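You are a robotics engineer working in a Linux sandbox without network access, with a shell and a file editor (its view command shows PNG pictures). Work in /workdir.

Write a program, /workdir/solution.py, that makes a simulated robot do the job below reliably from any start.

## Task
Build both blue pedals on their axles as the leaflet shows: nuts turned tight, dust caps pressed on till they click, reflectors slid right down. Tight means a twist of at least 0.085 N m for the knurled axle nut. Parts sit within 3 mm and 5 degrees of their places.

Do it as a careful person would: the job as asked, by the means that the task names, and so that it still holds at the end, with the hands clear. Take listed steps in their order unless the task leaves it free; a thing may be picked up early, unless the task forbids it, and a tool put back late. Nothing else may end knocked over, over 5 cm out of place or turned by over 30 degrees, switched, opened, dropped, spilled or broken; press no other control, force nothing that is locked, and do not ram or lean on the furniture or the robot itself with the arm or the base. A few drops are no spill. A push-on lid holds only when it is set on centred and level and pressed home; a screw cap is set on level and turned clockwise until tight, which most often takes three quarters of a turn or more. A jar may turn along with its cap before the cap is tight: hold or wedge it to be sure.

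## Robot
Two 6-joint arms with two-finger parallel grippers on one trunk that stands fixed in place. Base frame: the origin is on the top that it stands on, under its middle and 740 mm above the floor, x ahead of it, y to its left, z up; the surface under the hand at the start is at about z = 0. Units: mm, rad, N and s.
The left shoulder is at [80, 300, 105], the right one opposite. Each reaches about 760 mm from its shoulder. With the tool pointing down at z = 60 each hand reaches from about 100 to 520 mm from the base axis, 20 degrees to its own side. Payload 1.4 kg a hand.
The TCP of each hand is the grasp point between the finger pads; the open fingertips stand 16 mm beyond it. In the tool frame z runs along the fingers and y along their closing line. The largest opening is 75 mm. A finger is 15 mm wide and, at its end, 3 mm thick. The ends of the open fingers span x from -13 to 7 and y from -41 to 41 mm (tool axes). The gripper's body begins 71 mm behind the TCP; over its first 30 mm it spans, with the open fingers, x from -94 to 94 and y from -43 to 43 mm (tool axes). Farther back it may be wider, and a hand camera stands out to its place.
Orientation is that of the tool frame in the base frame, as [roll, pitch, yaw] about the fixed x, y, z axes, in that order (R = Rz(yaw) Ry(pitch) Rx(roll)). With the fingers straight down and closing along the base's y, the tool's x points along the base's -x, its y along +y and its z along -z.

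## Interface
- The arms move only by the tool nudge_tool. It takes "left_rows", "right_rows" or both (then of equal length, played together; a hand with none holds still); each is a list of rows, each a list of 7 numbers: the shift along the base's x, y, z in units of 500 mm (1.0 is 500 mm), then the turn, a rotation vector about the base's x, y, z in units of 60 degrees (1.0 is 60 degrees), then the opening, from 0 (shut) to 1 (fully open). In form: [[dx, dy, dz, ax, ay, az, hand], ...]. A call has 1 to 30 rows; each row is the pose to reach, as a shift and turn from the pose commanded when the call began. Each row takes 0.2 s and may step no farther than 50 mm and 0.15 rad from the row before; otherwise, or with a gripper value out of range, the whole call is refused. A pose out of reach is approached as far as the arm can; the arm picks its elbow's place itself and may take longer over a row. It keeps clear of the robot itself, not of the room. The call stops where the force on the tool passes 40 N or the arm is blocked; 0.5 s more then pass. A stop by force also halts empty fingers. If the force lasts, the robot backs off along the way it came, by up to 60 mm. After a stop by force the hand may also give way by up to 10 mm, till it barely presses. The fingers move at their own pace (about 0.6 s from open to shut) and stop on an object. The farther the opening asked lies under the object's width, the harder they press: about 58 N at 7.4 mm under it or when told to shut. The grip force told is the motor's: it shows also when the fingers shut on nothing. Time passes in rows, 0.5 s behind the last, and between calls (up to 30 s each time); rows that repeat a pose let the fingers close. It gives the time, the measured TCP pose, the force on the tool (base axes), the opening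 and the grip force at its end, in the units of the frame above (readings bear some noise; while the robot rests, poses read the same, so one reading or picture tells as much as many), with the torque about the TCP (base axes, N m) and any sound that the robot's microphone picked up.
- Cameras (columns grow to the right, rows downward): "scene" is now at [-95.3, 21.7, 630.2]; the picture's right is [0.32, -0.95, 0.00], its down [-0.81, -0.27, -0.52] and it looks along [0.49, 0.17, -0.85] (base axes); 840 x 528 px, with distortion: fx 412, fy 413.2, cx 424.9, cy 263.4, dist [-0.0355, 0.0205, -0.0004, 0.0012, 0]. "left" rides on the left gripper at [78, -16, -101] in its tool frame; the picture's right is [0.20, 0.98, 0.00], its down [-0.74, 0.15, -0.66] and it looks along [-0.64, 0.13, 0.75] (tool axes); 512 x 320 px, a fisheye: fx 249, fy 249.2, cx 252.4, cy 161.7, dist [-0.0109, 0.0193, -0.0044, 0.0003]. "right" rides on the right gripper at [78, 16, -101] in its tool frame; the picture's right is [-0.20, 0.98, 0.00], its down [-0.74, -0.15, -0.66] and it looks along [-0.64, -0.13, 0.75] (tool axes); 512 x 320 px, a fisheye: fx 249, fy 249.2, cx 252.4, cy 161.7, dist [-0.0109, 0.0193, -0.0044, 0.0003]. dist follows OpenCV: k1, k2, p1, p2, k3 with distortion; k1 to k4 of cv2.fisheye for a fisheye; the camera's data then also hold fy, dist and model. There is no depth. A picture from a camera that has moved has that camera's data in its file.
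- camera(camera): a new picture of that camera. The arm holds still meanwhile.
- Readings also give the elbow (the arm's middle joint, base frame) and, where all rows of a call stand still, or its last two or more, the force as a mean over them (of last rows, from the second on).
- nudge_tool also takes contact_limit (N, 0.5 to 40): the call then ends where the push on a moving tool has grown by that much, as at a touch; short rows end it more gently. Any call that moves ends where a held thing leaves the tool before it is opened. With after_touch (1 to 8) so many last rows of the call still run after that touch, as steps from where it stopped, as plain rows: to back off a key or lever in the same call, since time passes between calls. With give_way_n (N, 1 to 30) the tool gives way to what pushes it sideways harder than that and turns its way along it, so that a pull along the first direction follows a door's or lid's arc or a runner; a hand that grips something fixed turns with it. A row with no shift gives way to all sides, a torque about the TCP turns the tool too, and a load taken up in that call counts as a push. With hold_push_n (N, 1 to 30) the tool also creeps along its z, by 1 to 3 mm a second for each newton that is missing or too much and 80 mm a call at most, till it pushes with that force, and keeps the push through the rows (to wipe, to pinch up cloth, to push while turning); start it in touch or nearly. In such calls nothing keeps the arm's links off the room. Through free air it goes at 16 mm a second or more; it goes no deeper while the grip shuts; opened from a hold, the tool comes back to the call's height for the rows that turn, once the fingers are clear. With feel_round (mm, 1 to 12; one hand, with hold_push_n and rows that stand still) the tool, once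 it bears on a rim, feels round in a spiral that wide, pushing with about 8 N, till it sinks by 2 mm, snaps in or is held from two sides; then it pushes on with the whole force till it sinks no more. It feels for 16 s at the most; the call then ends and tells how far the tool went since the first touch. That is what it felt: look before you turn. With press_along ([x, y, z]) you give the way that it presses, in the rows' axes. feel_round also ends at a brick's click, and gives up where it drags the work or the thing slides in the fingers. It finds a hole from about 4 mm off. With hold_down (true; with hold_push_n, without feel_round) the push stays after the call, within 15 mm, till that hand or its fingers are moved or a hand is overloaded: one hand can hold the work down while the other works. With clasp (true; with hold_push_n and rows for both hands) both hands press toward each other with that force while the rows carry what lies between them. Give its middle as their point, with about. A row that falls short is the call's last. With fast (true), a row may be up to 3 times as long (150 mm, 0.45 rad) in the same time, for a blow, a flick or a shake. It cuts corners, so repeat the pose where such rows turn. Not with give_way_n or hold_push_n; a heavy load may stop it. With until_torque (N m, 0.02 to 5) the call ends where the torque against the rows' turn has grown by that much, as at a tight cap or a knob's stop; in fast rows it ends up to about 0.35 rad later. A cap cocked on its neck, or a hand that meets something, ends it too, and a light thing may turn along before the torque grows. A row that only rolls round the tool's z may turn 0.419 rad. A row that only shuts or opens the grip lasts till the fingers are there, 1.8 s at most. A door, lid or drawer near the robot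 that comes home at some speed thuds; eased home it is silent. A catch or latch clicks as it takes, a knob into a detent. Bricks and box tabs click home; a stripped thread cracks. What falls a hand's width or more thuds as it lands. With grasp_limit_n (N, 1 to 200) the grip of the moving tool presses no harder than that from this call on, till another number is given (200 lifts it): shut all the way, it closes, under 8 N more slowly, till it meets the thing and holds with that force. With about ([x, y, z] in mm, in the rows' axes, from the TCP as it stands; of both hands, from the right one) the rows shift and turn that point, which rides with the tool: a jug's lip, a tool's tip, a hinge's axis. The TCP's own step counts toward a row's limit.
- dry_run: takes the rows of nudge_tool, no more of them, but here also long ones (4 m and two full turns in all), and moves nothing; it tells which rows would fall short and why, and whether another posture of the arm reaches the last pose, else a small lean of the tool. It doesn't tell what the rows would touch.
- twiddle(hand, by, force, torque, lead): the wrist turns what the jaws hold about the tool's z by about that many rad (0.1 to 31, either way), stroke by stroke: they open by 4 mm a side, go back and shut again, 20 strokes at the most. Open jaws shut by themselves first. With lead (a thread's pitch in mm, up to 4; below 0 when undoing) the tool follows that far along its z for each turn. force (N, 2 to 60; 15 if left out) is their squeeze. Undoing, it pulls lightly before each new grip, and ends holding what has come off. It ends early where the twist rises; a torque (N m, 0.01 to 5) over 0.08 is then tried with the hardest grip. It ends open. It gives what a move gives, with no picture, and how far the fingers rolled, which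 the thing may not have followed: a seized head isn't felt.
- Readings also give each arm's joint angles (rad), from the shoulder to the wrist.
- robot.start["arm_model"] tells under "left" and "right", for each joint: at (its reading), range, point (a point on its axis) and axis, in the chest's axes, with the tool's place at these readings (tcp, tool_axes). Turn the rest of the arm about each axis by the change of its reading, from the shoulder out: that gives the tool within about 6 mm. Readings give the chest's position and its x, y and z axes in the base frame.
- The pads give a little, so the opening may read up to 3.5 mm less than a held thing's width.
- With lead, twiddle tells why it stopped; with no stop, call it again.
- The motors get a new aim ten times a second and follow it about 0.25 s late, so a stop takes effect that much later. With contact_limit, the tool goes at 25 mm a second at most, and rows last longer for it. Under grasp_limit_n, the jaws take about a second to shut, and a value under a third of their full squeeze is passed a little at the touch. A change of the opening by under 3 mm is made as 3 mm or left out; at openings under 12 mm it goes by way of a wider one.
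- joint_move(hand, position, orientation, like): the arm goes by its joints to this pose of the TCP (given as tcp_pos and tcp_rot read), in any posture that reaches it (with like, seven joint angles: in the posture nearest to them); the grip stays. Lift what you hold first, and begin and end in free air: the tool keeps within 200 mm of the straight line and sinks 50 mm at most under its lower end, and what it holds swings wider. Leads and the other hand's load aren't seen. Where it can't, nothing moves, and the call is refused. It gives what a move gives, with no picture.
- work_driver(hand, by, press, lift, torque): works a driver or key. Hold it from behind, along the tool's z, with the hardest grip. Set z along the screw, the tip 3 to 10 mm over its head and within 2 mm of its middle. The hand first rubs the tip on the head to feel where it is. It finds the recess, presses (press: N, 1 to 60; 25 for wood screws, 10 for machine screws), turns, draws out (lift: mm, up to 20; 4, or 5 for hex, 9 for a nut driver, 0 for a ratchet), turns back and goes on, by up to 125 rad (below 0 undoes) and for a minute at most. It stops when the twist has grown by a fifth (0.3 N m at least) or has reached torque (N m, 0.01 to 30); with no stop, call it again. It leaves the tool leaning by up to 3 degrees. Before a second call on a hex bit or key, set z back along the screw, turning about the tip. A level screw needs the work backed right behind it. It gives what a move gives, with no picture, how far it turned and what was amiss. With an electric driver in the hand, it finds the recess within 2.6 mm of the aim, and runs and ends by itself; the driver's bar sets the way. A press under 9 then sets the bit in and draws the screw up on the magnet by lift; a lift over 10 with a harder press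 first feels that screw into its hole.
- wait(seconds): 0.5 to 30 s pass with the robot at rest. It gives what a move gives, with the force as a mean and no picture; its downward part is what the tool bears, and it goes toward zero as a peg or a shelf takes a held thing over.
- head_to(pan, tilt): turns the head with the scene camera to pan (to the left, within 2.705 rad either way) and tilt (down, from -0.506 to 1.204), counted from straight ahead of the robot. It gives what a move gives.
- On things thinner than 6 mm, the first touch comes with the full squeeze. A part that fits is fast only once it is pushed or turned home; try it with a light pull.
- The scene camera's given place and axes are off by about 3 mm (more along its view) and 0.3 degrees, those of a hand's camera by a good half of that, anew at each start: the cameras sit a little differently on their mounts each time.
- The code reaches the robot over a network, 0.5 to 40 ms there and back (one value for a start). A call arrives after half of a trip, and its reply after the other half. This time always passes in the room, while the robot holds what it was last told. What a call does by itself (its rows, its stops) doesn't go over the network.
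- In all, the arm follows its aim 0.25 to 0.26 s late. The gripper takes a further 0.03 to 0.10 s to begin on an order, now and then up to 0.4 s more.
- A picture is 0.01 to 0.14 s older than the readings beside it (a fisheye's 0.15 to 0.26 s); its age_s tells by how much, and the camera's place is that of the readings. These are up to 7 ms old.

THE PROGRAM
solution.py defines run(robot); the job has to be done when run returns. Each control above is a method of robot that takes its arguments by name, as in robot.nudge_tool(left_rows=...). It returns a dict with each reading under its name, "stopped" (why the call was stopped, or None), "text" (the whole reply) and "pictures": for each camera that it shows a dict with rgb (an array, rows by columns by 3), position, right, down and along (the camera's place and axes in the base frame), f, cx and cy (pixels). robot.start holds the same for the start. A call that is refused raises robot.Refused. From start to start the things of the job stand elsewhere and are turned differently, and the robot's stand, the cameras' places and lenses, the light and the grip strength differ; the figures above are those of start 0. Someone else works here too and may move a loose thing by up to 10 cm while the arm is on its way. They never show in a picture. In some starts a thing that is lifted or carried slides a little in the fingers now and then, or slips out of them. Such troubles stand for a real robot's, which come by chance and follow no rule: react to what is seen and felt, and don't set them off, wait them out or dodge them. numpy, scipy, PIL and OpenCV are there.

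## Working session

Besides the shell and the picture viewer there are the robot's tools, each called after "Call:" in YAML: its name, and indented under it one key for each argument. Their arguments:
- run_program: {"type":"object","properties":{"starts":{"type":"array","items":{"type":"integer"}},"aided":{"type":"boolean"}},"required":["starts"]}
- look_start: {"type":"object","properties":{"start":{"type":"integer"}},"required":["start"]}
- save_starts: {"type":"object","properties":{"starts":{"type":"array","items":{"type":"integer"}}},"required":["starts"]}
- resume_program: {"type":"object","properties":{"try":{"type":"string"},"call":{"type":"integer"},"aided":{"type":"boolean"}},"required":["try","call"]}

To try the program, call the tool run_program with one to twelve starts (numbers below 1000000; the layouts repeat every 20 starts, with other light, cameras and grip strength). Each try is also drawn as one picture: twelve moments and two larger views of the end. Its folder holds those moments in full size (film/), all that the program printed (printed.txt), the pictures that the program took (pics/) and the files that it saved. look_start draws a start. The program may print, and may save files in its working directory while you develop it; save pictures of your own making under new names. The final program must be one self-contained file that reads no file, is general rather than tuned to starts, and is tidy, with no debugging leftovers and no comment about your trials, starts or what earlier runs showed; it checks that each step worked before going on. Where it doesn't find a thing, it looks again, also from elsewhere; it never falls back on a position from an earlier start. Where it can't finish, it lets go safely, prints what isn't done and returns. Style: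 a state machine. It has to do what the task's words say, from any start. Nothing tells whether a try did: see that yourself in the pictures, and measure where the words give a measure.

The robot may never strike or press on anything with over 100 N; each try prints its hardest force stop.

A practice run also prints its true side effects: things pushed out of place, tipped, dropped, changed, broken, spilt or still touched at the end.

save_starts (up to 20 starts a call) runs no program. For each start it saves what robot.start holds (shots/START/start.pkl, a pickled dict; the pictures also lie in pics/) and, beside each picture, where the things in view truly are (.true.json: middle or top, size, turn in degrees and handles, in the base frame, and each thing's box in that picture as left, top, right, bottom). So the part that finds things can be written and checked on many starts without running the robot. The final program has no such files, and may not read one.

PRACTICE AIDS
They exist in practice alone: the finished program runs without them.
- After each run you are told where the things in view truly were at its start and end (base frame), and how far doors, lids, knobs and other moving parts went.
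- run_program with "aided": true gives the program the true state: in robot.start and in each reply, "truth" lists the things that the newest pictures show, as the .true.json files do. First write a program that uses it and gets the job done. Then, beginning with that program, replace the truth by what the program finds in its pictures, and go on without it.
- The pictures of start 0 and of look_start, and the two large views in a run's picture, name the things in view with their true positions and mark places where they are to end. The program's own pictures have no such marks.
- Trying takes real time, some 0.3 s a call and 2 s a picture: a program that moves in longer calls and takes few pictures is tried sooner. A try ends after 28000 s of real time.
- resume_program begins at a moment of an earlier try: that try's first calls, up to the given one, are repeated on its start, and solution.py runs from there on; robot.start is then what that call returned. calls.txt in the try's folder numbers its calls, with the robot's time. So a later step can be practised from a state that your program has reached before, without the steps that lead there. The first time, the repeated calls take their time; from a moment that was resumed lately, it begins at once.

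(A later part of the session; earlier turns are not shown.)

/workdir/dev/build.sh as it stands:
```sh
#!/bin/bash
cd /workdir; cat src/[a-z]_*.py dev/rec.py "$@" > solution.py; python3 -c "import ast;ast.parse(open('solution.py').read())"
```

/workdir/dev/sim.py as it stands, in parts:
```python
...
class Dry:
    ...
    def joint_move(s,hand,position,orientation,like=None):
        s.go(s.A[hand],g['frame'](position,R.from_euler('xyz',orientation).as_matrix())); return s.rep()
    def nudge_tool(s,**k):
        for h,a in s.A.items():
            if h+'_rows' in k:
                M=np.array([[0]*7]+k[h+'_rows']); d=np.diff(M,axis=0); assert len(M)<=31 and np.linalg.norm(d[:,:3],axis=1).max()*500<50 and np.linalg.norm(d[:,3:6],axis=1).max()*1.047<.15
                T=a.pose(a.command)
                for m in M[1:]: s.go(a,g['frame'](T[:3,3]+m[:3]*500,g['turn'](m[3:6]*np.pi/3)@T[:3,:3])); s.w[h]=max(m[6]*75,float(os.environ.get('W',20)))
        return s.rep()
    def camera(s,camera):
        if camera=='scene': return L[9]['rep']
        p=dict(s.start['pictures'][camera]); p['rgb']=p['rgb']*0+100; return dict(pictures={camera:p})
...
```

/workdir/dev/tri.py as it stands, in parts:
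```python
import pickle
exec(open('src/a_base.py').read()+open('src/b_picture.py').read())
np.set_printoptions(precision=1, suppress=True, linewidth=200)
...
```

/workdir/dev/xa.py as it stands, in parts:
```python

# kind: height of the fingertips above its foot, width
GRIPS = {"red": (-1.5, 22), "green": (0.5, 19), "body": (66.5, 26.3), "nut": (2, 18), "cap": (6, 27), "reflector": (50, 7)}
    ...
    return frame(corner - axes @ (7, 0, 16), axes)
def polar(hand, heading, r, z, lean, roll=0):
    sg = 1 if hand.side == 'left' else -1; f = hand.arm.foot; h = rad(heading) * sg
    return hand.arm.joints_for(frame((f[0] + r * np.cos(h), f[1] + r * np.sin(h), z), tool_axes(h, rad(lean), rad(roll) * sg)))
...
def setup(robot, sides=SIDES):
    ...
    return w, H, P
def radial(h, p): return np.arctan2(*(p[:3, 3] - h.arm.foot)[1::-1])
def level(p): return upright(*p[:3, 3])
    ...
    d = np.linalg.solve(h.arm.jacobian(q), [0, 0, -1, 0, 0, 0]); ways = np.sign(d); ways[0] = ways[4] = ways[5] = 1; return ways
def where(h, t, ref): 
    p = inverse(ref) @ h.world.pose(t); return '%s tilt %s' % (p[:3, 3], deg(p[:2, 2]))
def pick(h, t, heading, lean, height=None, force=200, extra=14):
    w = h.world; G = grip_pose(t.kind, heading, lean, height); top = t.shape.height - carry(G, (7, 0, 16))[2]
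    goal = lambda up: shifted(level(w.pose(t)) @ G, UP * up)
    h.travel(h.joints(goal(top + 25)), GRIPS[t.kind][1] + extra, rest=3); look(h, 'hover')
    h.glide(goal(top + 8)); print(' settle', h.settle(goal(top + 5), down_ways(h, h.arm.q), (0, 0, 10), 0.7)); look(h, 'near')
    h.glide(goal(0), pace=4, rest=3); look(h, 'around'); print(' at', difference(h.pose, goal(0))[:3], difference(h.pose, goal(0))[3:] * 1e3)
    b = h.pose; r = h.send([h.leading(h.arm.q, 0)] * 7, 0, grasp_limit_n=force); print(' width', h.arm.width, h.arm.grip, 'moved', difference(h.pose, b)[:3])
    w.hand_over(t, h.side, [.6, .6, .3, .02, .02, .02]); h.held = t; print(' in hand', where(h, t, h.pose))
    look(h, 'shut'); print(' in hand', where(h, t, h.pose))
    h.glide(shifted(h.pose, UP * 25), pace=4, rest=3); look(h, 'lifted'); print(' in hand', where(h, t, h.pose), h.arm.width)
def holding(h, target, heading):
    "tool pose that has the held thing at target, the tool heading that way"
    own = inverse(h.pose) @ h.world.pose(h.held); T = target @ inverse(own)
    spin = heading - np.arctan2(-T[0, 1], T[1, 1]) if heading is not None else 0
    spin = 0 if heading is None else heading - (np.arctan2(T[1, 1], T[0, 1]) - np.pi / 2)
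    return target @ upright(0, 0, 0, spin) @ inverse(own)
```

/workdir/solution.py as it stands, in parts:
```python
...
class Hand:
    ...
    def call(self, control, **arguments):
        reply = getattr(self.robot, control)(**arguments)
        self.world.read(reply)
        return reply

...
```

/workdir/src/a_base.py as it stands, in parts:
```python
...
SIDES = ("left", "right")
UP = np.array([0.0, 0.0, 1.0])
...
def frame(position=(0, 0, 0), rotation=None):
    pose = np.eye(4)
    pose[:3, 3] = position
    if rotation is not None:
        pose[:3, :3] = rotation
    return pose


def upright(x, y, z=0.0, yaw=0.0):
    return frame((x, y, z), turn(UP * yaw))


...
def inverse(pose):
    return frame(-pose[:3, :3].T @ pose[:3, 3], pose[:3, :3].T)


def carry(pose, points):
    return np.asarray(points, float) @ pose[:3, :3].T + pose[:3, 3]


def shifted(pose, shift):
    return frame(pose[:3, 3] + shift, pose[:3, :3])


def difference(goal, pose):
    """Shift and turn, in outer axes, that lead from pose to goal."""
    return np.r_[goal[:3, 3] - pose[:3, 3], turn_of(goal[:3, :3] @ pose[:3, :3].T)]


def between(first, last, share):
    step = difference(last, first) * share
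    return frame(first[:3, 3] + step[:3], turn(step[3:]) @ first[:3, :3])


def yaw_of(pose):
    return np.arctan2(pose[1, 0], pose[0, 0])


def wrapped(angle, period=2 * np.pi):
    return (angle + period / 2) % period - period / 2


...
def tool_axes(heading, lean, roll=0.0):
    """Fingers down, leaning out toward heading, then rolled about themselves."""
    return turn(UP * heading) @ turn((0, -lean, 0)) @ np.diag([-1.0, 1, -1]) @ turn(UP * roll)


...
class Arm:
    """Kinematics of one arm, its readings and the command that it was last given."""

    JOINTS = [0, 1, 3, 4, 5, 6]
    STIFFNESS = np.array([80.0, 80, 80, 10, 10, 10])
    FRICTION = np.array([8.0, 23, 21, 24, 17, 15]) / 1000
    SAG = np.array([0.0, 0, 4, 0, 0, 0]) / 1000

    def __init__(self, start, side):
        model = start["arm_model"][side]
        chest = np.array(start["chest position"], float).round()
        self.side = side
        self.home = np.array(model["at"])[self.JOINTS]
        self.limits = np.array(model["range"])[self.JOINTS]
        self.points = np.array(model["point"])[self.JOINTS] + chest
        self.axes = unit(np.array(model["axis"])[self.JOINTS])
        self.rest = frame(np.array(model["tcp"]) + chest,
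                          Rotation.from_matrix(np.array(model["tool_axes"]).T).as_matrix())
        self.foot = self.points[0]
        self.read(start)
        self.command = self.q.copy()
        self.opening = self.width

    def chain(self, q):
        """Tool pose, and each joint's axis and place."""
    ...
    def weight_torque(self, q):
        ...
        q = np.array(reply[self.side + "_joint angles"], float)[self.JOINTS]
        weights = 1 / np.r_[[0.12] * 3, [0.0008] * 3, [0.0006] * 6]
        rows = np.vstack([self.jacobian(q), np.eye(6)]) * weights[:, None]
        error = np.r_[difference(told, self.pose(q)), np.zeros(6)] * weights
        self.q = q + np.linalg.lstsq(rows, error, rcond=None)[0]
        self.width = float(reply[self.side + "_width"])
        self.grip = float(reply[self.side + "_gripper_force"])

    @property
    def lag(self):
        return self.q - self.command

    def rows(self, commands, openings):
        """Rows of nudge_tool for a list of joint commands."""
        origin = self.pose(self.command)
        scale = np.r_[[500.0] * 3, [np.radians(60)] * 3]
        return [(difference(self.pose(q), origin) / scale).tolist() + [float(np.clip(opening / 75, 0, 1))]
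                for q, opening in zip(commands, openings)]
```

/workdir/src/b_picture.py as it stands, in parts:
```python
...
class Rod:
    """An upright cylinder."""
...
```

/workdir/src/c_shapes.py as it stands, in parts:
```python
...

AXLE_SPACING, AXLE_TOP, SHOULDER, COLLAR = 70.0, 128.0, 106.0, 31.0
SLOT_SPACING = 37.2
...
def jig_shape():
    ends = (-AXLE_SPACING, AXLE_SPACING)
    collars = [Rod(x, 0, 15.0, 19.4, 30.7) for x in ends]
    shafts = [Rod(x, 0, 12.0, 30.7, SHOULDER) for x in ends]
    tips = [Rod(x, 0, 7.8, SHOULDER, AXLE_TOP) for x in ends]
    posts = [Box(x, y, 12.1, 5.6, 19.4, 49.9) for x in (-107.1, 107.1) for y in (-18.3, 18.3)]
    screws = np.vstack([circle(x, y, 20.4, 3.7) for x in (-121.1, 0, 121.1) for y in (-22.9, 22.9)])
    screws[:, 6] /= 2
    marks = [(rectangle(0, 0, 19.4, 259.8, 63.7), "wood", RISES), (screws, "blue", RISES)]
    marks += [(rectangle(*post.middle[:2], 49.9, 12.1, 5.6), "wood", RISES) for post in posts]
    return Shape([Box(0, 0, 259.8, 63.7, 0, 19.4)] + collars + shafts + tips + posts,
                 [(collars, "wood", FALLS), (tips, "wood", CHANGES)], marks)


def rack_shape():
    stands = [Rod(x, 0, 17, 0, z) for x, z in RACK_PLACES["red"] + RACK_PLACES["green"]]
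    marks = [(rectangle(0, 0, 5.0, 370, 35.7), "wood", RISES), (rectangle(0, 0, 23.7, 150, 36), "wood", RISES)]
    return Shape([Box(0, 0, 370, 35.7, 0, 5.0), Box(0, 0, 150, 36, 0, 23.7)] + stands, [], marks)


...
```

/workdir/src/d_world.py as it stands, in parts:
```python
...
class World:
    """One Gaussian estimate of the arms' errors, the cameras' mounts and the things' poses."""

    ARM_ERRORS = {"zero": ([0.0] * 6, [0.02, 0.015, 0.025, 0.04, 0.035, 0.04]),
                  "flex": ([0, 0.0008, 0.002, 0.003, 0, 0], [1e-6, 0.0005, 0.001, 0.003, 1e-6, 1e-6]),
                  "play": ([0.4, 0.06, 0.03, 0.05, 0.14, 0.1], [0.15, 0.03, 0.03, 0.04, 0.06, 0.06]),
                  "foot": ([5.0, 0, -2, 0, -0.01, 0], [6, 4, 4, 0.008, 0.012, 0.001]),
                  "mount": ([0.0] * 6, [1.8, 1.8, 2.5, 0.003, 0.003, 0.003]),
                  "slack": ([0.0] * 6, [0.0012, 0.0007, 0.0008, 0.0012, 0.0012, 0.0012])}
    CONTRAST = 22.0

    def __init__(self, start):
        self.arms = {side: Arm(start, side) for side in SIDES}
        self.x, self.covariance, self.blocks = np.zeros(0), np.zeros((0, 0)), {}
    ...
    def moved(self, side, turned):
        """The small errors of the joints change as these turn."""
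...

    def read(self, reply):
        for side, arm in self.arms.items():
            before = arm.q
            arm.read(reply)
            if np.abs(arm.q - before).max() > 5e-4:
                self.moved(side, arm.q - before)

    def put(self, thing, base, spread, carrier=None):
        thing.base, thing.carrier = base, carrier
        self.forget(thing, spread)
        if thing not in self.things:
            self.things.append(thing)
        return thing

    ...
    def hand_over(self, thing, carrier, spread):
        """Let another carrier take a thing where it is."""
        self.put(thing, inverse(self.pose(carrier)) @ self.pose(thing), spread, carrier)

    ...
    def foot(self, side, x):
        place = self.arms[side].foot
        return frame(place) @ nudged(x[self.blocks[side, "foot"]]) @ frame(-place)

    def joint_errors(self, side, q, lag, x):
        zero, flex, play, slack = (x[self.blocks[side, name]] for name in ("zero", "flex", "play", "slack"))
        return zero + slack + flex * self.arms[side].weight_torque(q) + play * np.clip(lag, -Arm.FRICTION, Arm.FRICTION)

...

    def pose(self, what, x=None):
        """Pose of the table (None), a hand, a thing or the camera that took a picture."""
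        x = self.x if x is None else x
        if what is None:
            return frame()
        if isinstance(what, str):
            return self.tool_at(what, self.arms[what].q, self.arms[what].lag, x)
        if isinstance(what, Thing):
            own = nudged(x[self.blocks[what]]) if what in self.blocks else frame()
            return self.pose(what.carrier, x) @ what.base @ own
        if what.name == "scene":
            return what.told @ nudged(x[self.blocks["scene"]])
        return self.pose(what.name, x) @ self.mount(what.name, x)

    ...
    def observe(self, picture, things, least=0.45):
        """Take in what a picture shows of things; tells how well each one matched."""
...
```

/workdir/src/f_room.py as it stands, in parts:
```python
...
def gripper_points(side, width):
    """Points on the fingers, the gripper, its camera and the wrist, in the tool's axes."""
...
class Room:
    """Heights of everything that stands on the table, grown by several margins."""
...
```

```bash
cd /workdir && python3 - <<'E'
s=open('src/a_base.py').read()
s=s.replace('''    FRICTION = np.array([8.0, 23, 21, 24, 17, 15]) / 1000
    SAG = np.array([0.0, 0, 4, 0, 0, 0]) / 1000
''','''    FRICTION = np.array([8.0, 2, 19, 23, 15, 13]) / 1000
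    FRICTION_BY_LOAD = np.array([0.0, 3.2, 0, 0, 0, 0]) / 1000
    SAG = np.array([0.0, 3, 4, 0, 0, 0]) / 1000
    BACKLASH = np.array([3.2, 1.4, 0.6, 1.2, 2.4, 1.5]) / 1000
''')
s=s.replace('''        self.opening = self.width
''','''        self.opening = self.width
        self.play = np.zeros(6)
''')
s=s.replace('''    @property
    def lag(self):
        return self.q - self.command
''','''    def friction(self, q):
        """How far each command has to lead its joint before that slides."""
        return self.FRICTION + self.FRICTION_BY_LOAD * np.abs(self.weight_torque(q))

    def take_up_play(self, start, commands):
        """Follow where each link sits in its backlash, from -1 to 1, through a move that began at start."""
        place, link, friction = start, start + self.play * self.BACKLASH, self.friction(self.q)
        for command in commands:
            place = np.clip(place, command + self.SAG - friction, command + self.SAG + friction)
            dragged = np.clip(link, place - self.BACKLASH, place + self.BACKLASH)
            link = np.where(np.abs(place - self.q) > 0.006, dragged, link)
        self.play = np.clip((link - self.q) / self.BACKLASH, -1, 1)
''')
open('src/a_base.py','w').write(s)
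s=open('src/d_world.py').read()
s=s.replace('''"play": ([0.4, 0.06, 0.03, 0.05, 0.14, 0.1], [0.15, 0.03, 0.03, 0.04, 0.06, 0.06]),''','''"play": (Arm.BACKLASH, [0.0012, 0.0007, 0.0006, 0.001, 0.001, 0.0009]),''')
a=s.index('    def joint_errors'); b=s.index('    def pose(self, what')
s=s[:a]+'''    def joint_errors(self, side, q, x):
        zero, flex, slack = (x[self.blocks[side, name]] for name in ("zero", "flex", "slack"))
        return zero + slack + flex * self.arms[side].weight_torque(q)

    def angles(self, side, x=None):
        """The angles of an arm's links: its readings, and the play of its joints."""
        return self.arms[side].q + self.arms[side].play * (self.x if x is None else x)[self.blocks[side, "play"]]

    def tool_at(self, side, q, x=None):
        """True pose of the tool at these angles."""
        x = self.x if x is None else x
        return self.foot(side, x) @ self.arms[side].pose(q + self.joint_errors(side, q, x))

    def joints_for(self, side, goal, seed=None):
        """Angles at which the tool truly has this pose, or None."""
        q = self.arms[side].joints_for(inverse(self.foot(side, self.x)) @ goal, seed)
        if q is None:
            return None
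        return q - self.joint_errors(side, q - self.joint_errors(side, q, self.x), self.x)

'''+s[b:]
s=s.replace('self.tool_at(what, self.arms[what].q, self.arms[what].lag, x)','self.tool_at(what, self.angles(what, x), x)')
s=s.replace('''    def read(self, reply):
        for side, arm in self.arms.items():
            before = arm.q
            arm.read(reply)
            if np.abs(arm.q - before).max() > 5e-4:
                self.moved(side, arm.q - before)
''','''    def read(self, side, reply, commands=()):
        """Take in an arm's readings after a call."""
        arm, before = self.arms[side], self.arms[side].q
        arm.read(reply)
        arm.take_up_play(before, commands)
        self.moved(side, arm.q - before)
''')
open('src/d_world.py','w').write(s)
s=open('src/c_shapes.py').read()
s=s.replace('128.0, 106.0, 31.0','128.0, 106.0, 34.0').replace('15.0, 19.4, 30.7','15.0, 19.4, COLLAR').replace('12.0, 30.7, SHOULDER','12.0, COLLAR, SHOULDER').replace('Rod(x, 0, 17, 0, z)','Rod(x, 0, 14, 0, z)')
open('src/c_shapes.py','w').write(s)
E
cat > src/g_hand.py <<'E'


# ---------------------------------------------------------------- moving a hand

class Trouble(Exception):
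    """A step did not go as planned."""


class Hand:
    """Moves one arm to true poses, making up for the friction and play of its soft joints."""

    def __init__(self, robot, world, side):
        self.robot, self.world, self.side, self.arm = robot, world, side, world.arms[side]
        self.extra_lead = np.array([-Arm.BACKLASH, Arm.BACKLASH])
        self.in_step = False
        self.held = None

    @property
    def pose(self):
        return self.world.pose(self.side)

    @property
    def q(self):
        return self.world.angles(self.side)

    def joints(self, pose, seed=None):
        q = self.world.joints_for(self.side, pose, self.q if seed is None else seed)
        if self.arm.room(q) < 0.005:
            raise Trouble("a pose is out of reach")
        return q

    def leading(self, q, ways=0.0):
        """The command that draws each joint to q from one side, or lets it rest there."""
        low, high = self.extra_lead
        command = q - Arm.SAG + (high + low) / 2 + ways * (self.arm.friction(q) + (high - low) / 2)
        return np.clip(command, self.arm.limits[:, 0] + 0.003, self.arm.limits[:, 1] - 0.003)

    def learn(self, goal, ways):
        """Lead further next time where a sliding joint fell short."""
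        short = np.clip(goal - self.q, -0.008, 0.008) * np.abs(ways)
        self.extra_lead[np.int32(ways > 0), range(6)] += short / 5

    def send(self, commands, opening=None, **options):
        """Play joint commands as rows."""
        arm, steps, last = self.arm, [], self.arm.command
        arm.opening = arm.opening if opening is None else opening
        for command in commands:
            step = difference(arm.pose(command), arm.pose(last))
            count = int(max(np.linalg.norm(step[:3]) / 32, np.linalg.norm(step[3:]) / 0.11,
                            np.abs(command - last).max() / 0.13)) + 1
            steps += list(np.linspace(last, command, count + 1)[1:])
            last = command
        for first in range(0, len(steps), 30):
            part = steps[first:first + 30]
            rows = arm.rows(part, [arm.opening] * len(part))
            reply = self.robot.nudge_tool(**{self.side + "_rows": rows}, **options)
            self.world.read(self.side, reply, part)
            if reply["stopped"]:
                arm.command, self.in_step = self.leading(arm.q), False
                raise Trouble(reply["stopped"])
            arm.command = part[-1]
        return reply

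    def get_in_step(self):
        """Give the arm an absolute command, so that the rows count from a known one."""
        told = self.arm.pose(self.arm.command)
        reply = self.robot.joint_move(hand=self.side, position=told[:3, 3].tolist(),
                                      orientation=Rotation.from_matrix(told[:3, :3]).as_euler("xyz").tolist(),
                                      like=np.insert(self.arm.command, 2, 0.0).tolist())
        self.world.read(self.side, reply)
        self.in_step = True

    def follow(self, path, opening=None, rest=2, **options):
        """Draw the joints along a path; tells the way that each one went last."""
        place, ways, commands = self.q, np.zeros(6), []
        for index, q in enumerate(path):
            ahead = path[min(index + 2, len(path) - 1)] - place
            wanted = np.sign(np.where(np.abs(q - place) > 0.002, q - place, ahead * (np.abs(ahead) > 0.002)))
            ways = np.where(wanted != 0, wanted, ways)
            if not commands:
                commands.append(self.leading(place, 0.85 * ways))
            place = np.where(ways != 0, q, place)
            commands.append(self.leading(place, ways))
        return self.send(commands + commands[-1:] * rest, opening, **options), ways

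    def line(self, goal, pace):
        """Joint angles along a straight way of the tool."""
        path, first = [self.q], self.pose
        step = difference(goal, first)
        count = int(max(np.linalg.norm(step[:3]), 150 * np.linalg.norm(step[3:])) / pace) + 1
        for share in np.linspace(0, 1, count + 1)[1:]:
            path.append(self.joints(between(first, goal, share), path[-1]))
        return path[1:]

    def glide(self, goal, pace=8.0, opening=None, rest=3, **options):
        return self.follow(self.line(goal, pace), opening, rest, **options)[0]

    def look(self, things=None):
        picture = self.world.picture(self.side, self.robot.camera(camera=self.side)["pictures"][self.side])
        return picture, self.world.observe(picture, (things or self.world.things) + self.world.fingers[self.side])

    def points(self, width=None):
        """Points of the gripper and of what it holds, in the tool's axes."""
        points = gripper_points(self.side, self.arm.width if width is None else width)
        if self.held:
            edges = np.vstack([solid.edges[::3, :3] for solid in self.held.shape.solids])
            points = np.vstack([points, carry(inverse(self.pose) @ self.world.pose(self.held), edges)])
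        return points

    def travel(self, goal, opening=None, rest=3):
        """Go to joint angles over everything between, lifting the shoulder as far as needed."""
        room, start = Room(self.world), self.q
        points = np.vstack([self.points(), self.points(opening)])
        shares = np.linspace(0, 1, int(np.abs(goal - start).max() / 0.03) + 2)[:, None]

        def clearance(q):
            return room.clearance(carry(self.world.tool_at(self.side, q), points))

        needed = np.minimum(np.interp(shares[:, 0], (0, 0.15, 0.85, 1), (clearance(start), 16, 16, clearance(goal))), 16)
        for lift in np.arange(0, 0.7, 0.05):
            across = start + (goal - start) * shares - np.eye(6)[1] * lift
            if all(clearance(q) >= least for q, least in zip(across, needed)):
                break
        else:
            raise Trouble("no free way")
        corners = [start, across[0], across[-1], goal]
        path = [q for first, last in zip(corners, corners[1:]) if np.abs(last - first).max() > 1e-6
                for q in np.linspace(first, last, int(np.abs(last - first).max() / 0.07) + 2)[1:]]
        ways = self.follow(path or [goal], opening, rest)[1]
        if rest and not lift:
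            self.learn(goal, ways * (np.abs(goal - start) > 0.03))

    def settle(self, goal, within, point=(0, 0, 10), tries=8):
        """Come down to a pose, each joint from its side, till a point of the tool is where it should be."""
        q = self.joints(goal)
        ways = np.array([1, 1, 1, -1, 1, 1])
        for attempt in range(tries):
            back, end = q - 0.012 * ways, self.leading(q, ways)
            self.send([self.leading(back, -ways)] * 2 + list(np.linspace(self.leading(back, ways), end, 4)) + [end] * 3)
            self.learn(q, ways)
            miss = carry(self.pose, point) - carry(goal, point)
            if np.linalg.norm(miss * (1, 1, 0.4)) < within * (1 + attempt / tries):
                break
        return miss
E
cat > src/h_plan.py <<'E'


# ---------------------------------------------------------------- choosing a hand and a grip

# kind: height of the fingertips above its foot, and its width between the fingers
GRIPS = {"red": (-1.5, 22.0), "green": (0.5, 19.0), "body": (66.5, 26.3), "nut": (2.0, 18.0), "cap": (6.0, 27.0),
         "reflector": (50.0, 7.0)}
FINGER_ROOM = 14.0
LEANS = np.radians([12, 18, 24, 30, 36])
HEADINGS = np.radians(np.arange(-180, 180, 15))


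def level(pose):
    return upright(*pose[:3, 3], yaw_of(pose))


def grip_pose(kind, heading, lean):
    """The tool, leaning toward heading, on a thing that stands at the origin."""
    axes = tool_axes(heading, lean)
    tip = carry(upright(0, 0, 0, heading), (4.8 * lean - 5, 0, GRIPS[kind][0]))
    return frame(tip - axes @ (7, 0, 16), axes)


def stance_cost(hand, room, poses, width):
    """How awkward it is for a hand to take these poses, one after the other."""
    points, q, cost = gripper_points(hand.side, width), None, 0.0
    for pose in poses:
        q = hand.world.joints_for(hand.side, pose, q)
        spare = hand.arm.room(q)
        clearance = room.clearance(carry(pose, points)) if spare > 0.06 else 0
        if clearance <= 0:
            return np.inf
        cost = max(cost, 0.06 / spare + 1.5 / clearance + 0.5 * q[5] ** 2 + 0.3 * max(0, 0.9 - q[2]) ** 2)
    return cost


def stances(hand, room, kind, pose, rises, lean):
    """Cost of each heading, counted from the thing's own axes, for gripping it at a pose and above."""
    outward = np.arctan2(*(pose[:3, 3] - hand.arm.foot)[1::-1]) - yaw_of(pose)
    costs = np.full(len(HEADINGS), np.inf)
    for index, heading in enumerate(HEADINGS):
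        across_faces = abs(wrapped(heading - np.pi / 2, np.pi)) < 1e-6
        if abs(wrapped(heading - outward)) < 1.75 and (kind != "reflector" or across_faces):
            tool = level(pose) @ grip_pose(kind, heading, lean)
            costs[index] = stance_cost(hand, room, [shifted(tool, UP * rise) for rise in rises],
                                       GRIPS[kind][1] + FINGER_ROOM)
    return costs


def best_transfer(hands, thing, seat, rises):
    """Cost, hand, lean and the headings at both ends for bringing a thing to a seat."""
    world, kind, best = hands[0].world, thing.kind, (np.inf,)
    room, hover = Room(world, [thing]), thing.shape.height - GRIPS[kind][0] + 25
    for hand in hands:
        for lean in LEANS:
            there = stances(hand, room, kind, seat, rises, lean)
            if np.isinf(there.min()):
                continue
            costs = stances(hand, room, kind, world.pose(thing), (0, hover), lean)[:, None] + there
            if kind in ("body", "reflector"):
                costs[np.abs(wrapped(HEADINGS[:, None] - HEADINGS, np.pi)) > 1e-6] = np.inf
            first, last = np.unravel_index(costs.argmin(), costs.shape)
            cost = costs[first, last] + 2 * lean
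            if cost < best[0]:
                best = cost, hand, lean, HEADINGS[first], HEADINGS[last]
    return best
E
python3 - <<'E'
s=open('/workdir/dev/xa.py').read()
a=s.index('# kind: height'); b=s.index('def polar')
s=s[:a]+s[b:]
s=s[:s.index('def radial')]+'''def where(h, t, ref):
    p = inverse(ref) @ h.world.pose(t); return '%s tilt %s yaw %.1f' % (p[:3, 3], deg(p[:2, 2]), deg(yaw_of(p)))
def state(h):
    r = h.robot.log[-1][2]; return 'lag %s F %s T %s w %.1f' % (((h.arm.q - h.arm.command) * 1e3).round(0), r[h.side + '_force'], r[h.side + '_ft_torque'], h.arm.width) + ''.join(' | ' + l for l in r['text'].split('\\n') if 'sound' in l or 'hear' in l or 'click' in l)
def pick(h, t, heading, lean, force=200):
    w = h.world; G = grip_pose(t.kind, heading, lean); top = t.shape.height - GRIPS[t.kind][0]
    goal = lambda up: shifted(level(w.pose(t)) @ G, UP * up)
    h.travel(h.joints(goal(top + 25), w.joints_for(h.side, goal(0))), GRIPS[t.kind][1] + FINGER_ROOM); look(h, t.kind + ' hover')
    print(' settle', h.settle(goal(top + 5), 0.7)); look(h, t.kind + ' near')
    h.glide(goal(0), pace=4); look(h, t.kind + ' around'); print(' at', difference(h.pose, goal(0))[:3], difference(h.pose, goal(0))[3:] * 1e3)
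    b = h.pose; r = h.send([h.leading(h.q)] * 7, 0, grasp_limit_n=force); print(' width', h.arm.width, h.arm.grip, 'moved', difference(h.pose, b)[:3])
    w.hand_over(t, h.side, [.6, .6, .3, .02, .02, .02]); h.held = t; print(' in hand', where(h, t, h.pose))
    look(h, t.kind + ' shut'); print(' in hand', where(h, t, h.pose))
    h.glide(shifted(h.pose, UP * (25 if t.kind != 'reflector' else 30)), pace=4); look(h, t.kind + ' lifted'); print(' in hand', where(h, t, h.pose), h.arm.width)
def holding(h, target, heading):
    own = inverse(h.pose) @ h.world.pose(h.held); T = inverse(own)
    spin = heading - (np.arctan2(T[1, 1], T[0, 1]) - np.pi / 2)
    if h.held.kind in ('body', 'reflector'): spin = np.round(spin / np.pi) * np.pi
    return target @ upright(0, 0, 0, spin) @ T
def transfer(H, t, seat, entry, steps, sides=SIDES, looks=()):
    "seat(z): pose of the thing"
    w = H['left'].world
    cost, h, lean, first, last = best_transfer([H[s] for s in sides], t, seat(entry), (15, max(steps[-1] - entry, -60)))
    print(t.kind, 'plan', round(cost, 2), h.side, deg(lean), deg(first), deg(last))
    pick(h, t, first, lean)
    h.travel(h.joints(holding(h, seat(entry + 15), last), w.joints_for(h.side, holding(h, seat(entry), last)))); look(h, t.kind + ' above'); print(where(h, t, seat(0)), where(h, t, h.pose))
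    for k in range(2):
        point = (inverse(h.pose) @ w.pose(t))[:3, 3]
        print(' settle', h.settle(holding(h, seat(entry + 4), last), 0.4, point)); look(h, t.kind + ' over'); print(where(h, t, seat(0)), where(h, t, h.pose))
    for z in steps:
        h.glide(holding(h, seat(z), last), pace=3); print(z, where(h, t, seat(0)), state(h))
        if z in looks or z == steps[-1]: look(h, f'{t.kind} z{z}'); print(where(h, t, seat(0)), where(h, t, h.pose))
    return h, last
def release(h, t, seat, z, carrier, rise, sz=3):
    w = h.world; h.send([h.leading(h.q)] * 4, GRIPS[t.kind][1] + FINGER_ROOM); print('released', state(h))
    p = w.pose(t); s = seat(z); h.held = None
    w.put(t, inverse(w.pose(carrier)) @ upright(*s[:3, 3], yaw_of(p)), [.4, .4, sz, .01, .01, .03], carrier); look(h, t.kind + ' open'); print(where(h, t, seat(0)))
    h.glide(shifted(h.pose, UP * rise)); look(h, t.kind + ' clear'); print(where(h, t, seat(0)))
'''
open('/workdir/dev/xa.py','w').write(s)
E
cat > dev/x2.py <<'E'
def main(robot):
    w, H, P = setup(robot, ['left']); jig = P['jig'][0]; S = ['left']
    leftmost = lambda k: max(P[k], key=lambda t: w.pose(t)[1, 3])
    axle = lambda z: level(w.pose(jig) @ frame((70 * np.sign(w.pose(jig)[1, 0]), 0, z)))
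    t = leftmost('red'); h, hd = transfer(H, t, axle, 128, (115, 98, 64), S); release(h, t, axle, 34, jig, 80)
    t = leftmost('body'); h, hd = transfer(H, t, axle, 128, (122, 114, 108, 102, 96, 85, 55, 46, 40, 35, 30), S, (108, 46)); release(h, t, axle, 35, jig, 45)
    t = leftmost('green'); h, hd = transfer(H, t, axle, 128, (125, 121, 117, 114), S, (121,)); release(h, t, axle, 110, jig, 35)
    t = leftmost('nut'); h, hd = transfer(H, t, axle, 128, (127, 125, 122, 118), S, (125,))
    z = (inverse(axle(0)) @ w.pose(t))[2, 3]; print('nut at', z)
    release(h, t, axle, z, jig, 30)
E
dev/build.sh dev/xa.py dev/x2.py; export OMP_NUM_THREADS=1 OPENBLAS_NUM_THREADS=1; time python3 dev/sim.py 2>&1 | grep -v "look\|hand" | cut -c1-150 | grep "plan\|ok\|Err\|File\|Trou"
```

```text
red plan 1.19 left 12.000000000000002 -119.99999999999999 -119.99999999999999
body plan 2.25 left 24.000000000000004 -150.0 -150.0
green plan 1.43 left 12.000000000000002 -119.99999999999999 -119.99999999999999
nut plan 2.7 left 12.000000000000002 -14.999999999999998 -119.99999999999999
dry run ok
real	0m25.639s
user	0m26.271s
sys	0m0.933s
```

```bash
cd /workdir; ls; ls src dev runs; wc -l src/*.py dev/*.py; cat src/a_base.py
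```

```text
data
dev
pics
runs
shots
solution.py
src
start0
v
dev:
an1.py
an2.py
an3.py
an4.py
an5.py
an6.py
an7.py
ba.py
build.sh
dims.json
dims_new.json
e1.py
e2.py
e3.py
e4.py
e5.py
e6.py
exlib.py
exlib2.py
fake.py
fitdims.py
fitfing.py
fitted.pkl
gauge.py
geo.py
kin.py
lags.py
lib.py
ortho.py
ov.py
plot.py
pnpbox.py
rec.py
replay.py
sfm.py
shapes0.py
sheet.py
sim.py
t_cal.py
t_find.py
tri.py
x1.py
x2.py
xa.py
xl.py

runs:
002_start2
003_start0
004_start0
005_start0
006_start0
006_start7
007_start0
008_start0
008_start1
008_start2
008_start3
008_start4
008_start5
008_start6
008_start7
008_start8
008_start9
009_start10
009_start11
009_start12
009_start13
009_start14
009_start15
009_start16
009_start17
009_start18
009_start19
010_start18
011_start0
012_start0

src:
a_base.py
b_picture.py
c_shapes.py
d_world.py
e_find.py
f_room.py
g_hand.py
h_plan.py
   187 src/a_base.py
   193 src/b_picture.py
    70 src/c_shapes.py
   334 src/d_world.py
    91 src/e_find.py
    51 src/f_room.py
   144 src/g_hand.py
    66 src/h_plan.py
    38 dev/an1.py
    45 dev/an2.py
    35 dev/an3.py
    18 dev/an4.py
    16 dev/an5.py
    15 dev/an6.py
    12 dev/an7.py
    37 dev/ba.py
    25 dev/e1.py
    25 dev/e2.py
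    20 dev/e3.py
    21 dev/e4.py
    12 dev/e5.py
    17 dev/e6.py
    38 dev/exlib.py
    23 dev/exlib2.py
    11 dev/fake.py
    55 dev/fitdims.py
    47 dev/fitfing.py
    11 dev/gauge.py
    36 dev/geo.py
    33 dev/kin.py
    10 dev/lags.py
    25 dev/lib.py
    26 dev/ortho.py
     4 dev/ov.py
    21 dev/plot.py
    42 dev/pnpbox.py
    17 dev/rec.py
    23 dev/replay.py
    68 dev/sfm.py
    37 dev/shapes0.py
    15 dev/sheet.py
    30 dev/sim.py
    25 dev/t_cal.py
    22 dev/t_find.py
    24 dev/tri.py
    20 dev/x1.py
    10 dev/x2.py
    69 dev/xa.py
    29 dev/xl.py
  2243 total
import cv2
import numpy as np
from scipy.ndimage import gaussian_filter1d
from scipy.spatial import ConvexHull
from scipy.spatial.transform import Rotation

SIDES = ("left", "right")
UP = np.array([0.0, 0.0, 1.0])


# ---------------------------------------------------------------- poses

def turn(vector):
    """Rotation matrix of a rotation vector."""
    return cv2.Rodrigues(np.array(vector, float))[0]


def turn_of(matrix):
    """Rotation vector of a rotation matrix."""
    return Rotation.from_matrix(matrix[:3, :3]).as_rotvec()


def frame(position=(0, 0, 0), rotation=None):
    pose = np.eye(4)
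    pose[:3, 3] = position
    if rotation is not None:
        pose[:3, :3] = rotation
    return pose


def upright(x, y, z=0.0, yaw=0.0):
    return frame((x, y, z), turn(UP * yaw))


def nudged(six):
    return frame(six[:3], turn(six[3:]))


def inverse(pose):
    return frame(-pose[:3, :3].T @ pose[:3, 3], pose[:3, :3].T)


def carry(pose, points):
    return np.asarray(points, float) @ pose[:3, :3].T + pose[:3, 3]


def shifted(pose, shift):
    return frame(pose[:3, 3] + shift, pose[:3, :3])


def difference(goal, pose):
    """Shift and turn, in outer axes, that lead from pose to goal."""
    return np.r_[goal[:3, 3] - pose[:3, 3], turn_of(goal[:3, :3] @ pose[:3, :3].T)]


def between(first, last, share):
    step = difference(last, first) * share
    return frame(first[:3, 3] + step[:3], turn(step[3:]) @ first[:3, :3])


def yaw_of(pose):
    return np.arctan2(pose[1, 0], pose[0, 0])


def wrapped(angle, period=2 * np.pi):
    return (angle + period / 2) % period - period / 2


def unit(vectors):
    return vectors / (np.linalg.norm(vectors, axis=-1, keepdims=True) + 1e-12)


def tool_axes(heading, lean, roll=0.0):
    """Fingers down, leaning out toward heading, then rolled about themselves."""
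    return turn(UP * heading) @ turn((0, -lean, 0)) @ np.diag([-1.0, 1, -1]) @ turn(UP * roll)


# ---------------------------------------------------------------- arms

class Arm:
    """Kinematics of one arm, its readings and the command that it was last given."""

    JOINTS = [0, 1, 3, 4, 5, 6]
    STIFFNESS = np.array([80.0, 80, 80, 10, 10, 10])
    FRICTION = np.array([8.0, 2, 19, 23, 15, 13]) / 1000
    FRICTION_BY_LOAD = np.array([0.0, 3.2, 0, 0, 0, 0]) / 1000
    SAG = np.array([0.0, 3, 4, 0, 0, 0]) / 1000
    BACKLASH = np.array([3.2, 1.4, 0.6, 1.2, 2.4, 1.5]) / 1000

    def __init__(self, start, side):
        model = start["arm_model"][side]
        chest = np.array(start["chest position"], float).round()
        self.side = side
        self.home = np.array(model["at"])[self.JOINTS]
        self.limits = np.array(model["range"])[self.JOINTS]
        self.points = np.array(model["point"])[self.JOINTS] + chest
        self.axes = unit(np.array(model["axis"])[self.JOINTS])
        self.rest = frame(np.array(model["tcp"]) + chest,
                          Rotation.from_matrix(np.array(model["tool_axes"]).T).as_matrix())
        self.foot = self.points[0]
        self.read(start)
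        self.command = self.q.copy()
        self.opening = self.width
        self.play = np.zeros(6)

    def chain(self, q):
        """Tool pose, and each joint's axis and place."""
        rotation, shift = np.eye(3), np.zeros(3)
        axes, points = np.empty((6, 3)), np.empty((6, 3))
        for i in range(6):
            axes[i] = rotation @ self.axes[i]
            points[i] = rotation @ self.points[i] + shift
            rotation = rotation @ turn(self.axes[i] * (q[i] - self.home[i]))
            shift = points[i] - rotation @ self.points[i]
        return frame(shift, rotation) @ self.rest, axes, points

    def pose(self, q):
        return self.chain(q)[0]

    def jacobian(self, q, point=None):
        tool, axes, points = self.chain(q)
        point = tool[:3, 3] if point is None else point
        return np.vstack([np.cross(axes, point - points).T, axes.T])

    def joints_for(self, goal, q=None):
        """Joint angles that reach a pose, or None."""
        if q is None:
            heading = np.arctan2(*(goal[:3, 3] - self.foot)[1::-1])
            roll = wrapped(np.arctan2(-goal[1, 0], -goal[0, 0]) - heading)
            q = self.home.copy()
            q[0], q[5] = heading * self.axes[0, 2], roll * np.sign(self.axes[5, 2])
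        for _ in range(40):
            tool, axes, points = self.chain(q)
            error = difference(goal, tool)
            if np.abs(error[:3]).max() < 2e-3 and np.abs(error[3:]).max() < 2e-5:
                return q
            jacobian = np.vstack([np.cross(axes, tool[:3, 3] - points).T, axes.T])
            step = np.linalg.lstsq(jacobian, error, rcond=None)[0]
            q = q + step * min(1.0, 0.4 / np.abs(step).max())
        return None

    def room(self, q):
        """Distance of the nearest joint from its limit."""
        return -1.0 if q is None else min((q - self.limits[:, 0]).min(), (self.limits[:, 1] - q).min())

    def weight_torque(self, q):
        tool, axes, points = self.chain(q)
        masses = ((1, 1.3, (points[1] + points[2]) / 2), (2, 1.0, (points[2] + points[3]) / 2),
                  (3, 0.45, (points[3] + points[4]) / 2), (4, 0.4, points[5]),
                  (5, 0.7, carry(tool, (-25, 0, -105))))
        torque = np.zeros(6)
        for link, mass, centre in masses:
            lever = centre - points[:link + 1]
            torque[:link + 1] += mass * 9.81e-3 * (axes[:link + 1, 1] * lever[:, 0] - axes[:link + 1, 0] * lever[:, 1])
        return torque

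    def read(self, reply):
        """Blend the rounded pose and joint readings into one set of joint angles."""
        told = frame(reply[self.side + "_tcp_pos"],
                     Rotation.from_euler("xyz", reply[self.side + "_tcp_rot"]).as_matrix())
        q = np.array(reply[self.side + "_joint angles"], float)[self.JOINTS]
        weights = 1 / np.r_[[0.12] * 3, [0.0008] * 3, [0.0006] * 6]
        rows = np.vstack([self.jacobian(q), np.eye(6)]) * weights[:, None]
        error = np.r_[difference(told, self.pose(q)), np.zeros(6)] * weights
        self.q = q + np.linalg.lstsq(rows, error, rcond=None)[0]
        self.width = float(reply[self.side + "_width"])
        self.grip = float(reply[self.side + "_gripper_force"])

    def friction(self, q):
        """How far each command has to lead its joint before that slides."""
        return self.FRICTION + self.FRICTION_BY_LOAD * np.abs(self.weight_torque(q))

    def take_up_play(self, start, commands):
        """Follow where each link sits in its backlash, from -1 to 1, through a move that began at start."""
        place, link, friction = start, start + self.play * self.BACKLASH, self.friction(self.q)
        for command in commands:
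            place = np.clip(place, command + self.SAG - friction, command + self.SAG + friction)
            dragged = np.clip(link, place - self.BACKLASH, place + self.BACKLASH)
            link = np.where(np.abs(place - self.q) > 0.006, dragged, link)
        self.play = np.clip((link - self.q) / self.BACKLASH, -1, 1)

    def rows(self, commands, openings):
        """Rows of nudge_tool for a list of joint commands."""
        origin = self.pose(self.command)
        scale = np.r_[[500.0] * 3, [np.radians(60)] * 3]
        return [(difference(self.pose(q), origin) / scale).tolist() + [float(np.clip(opening / 75, 0, 1))]
                for q, opening in zip(commands, openings)]
```

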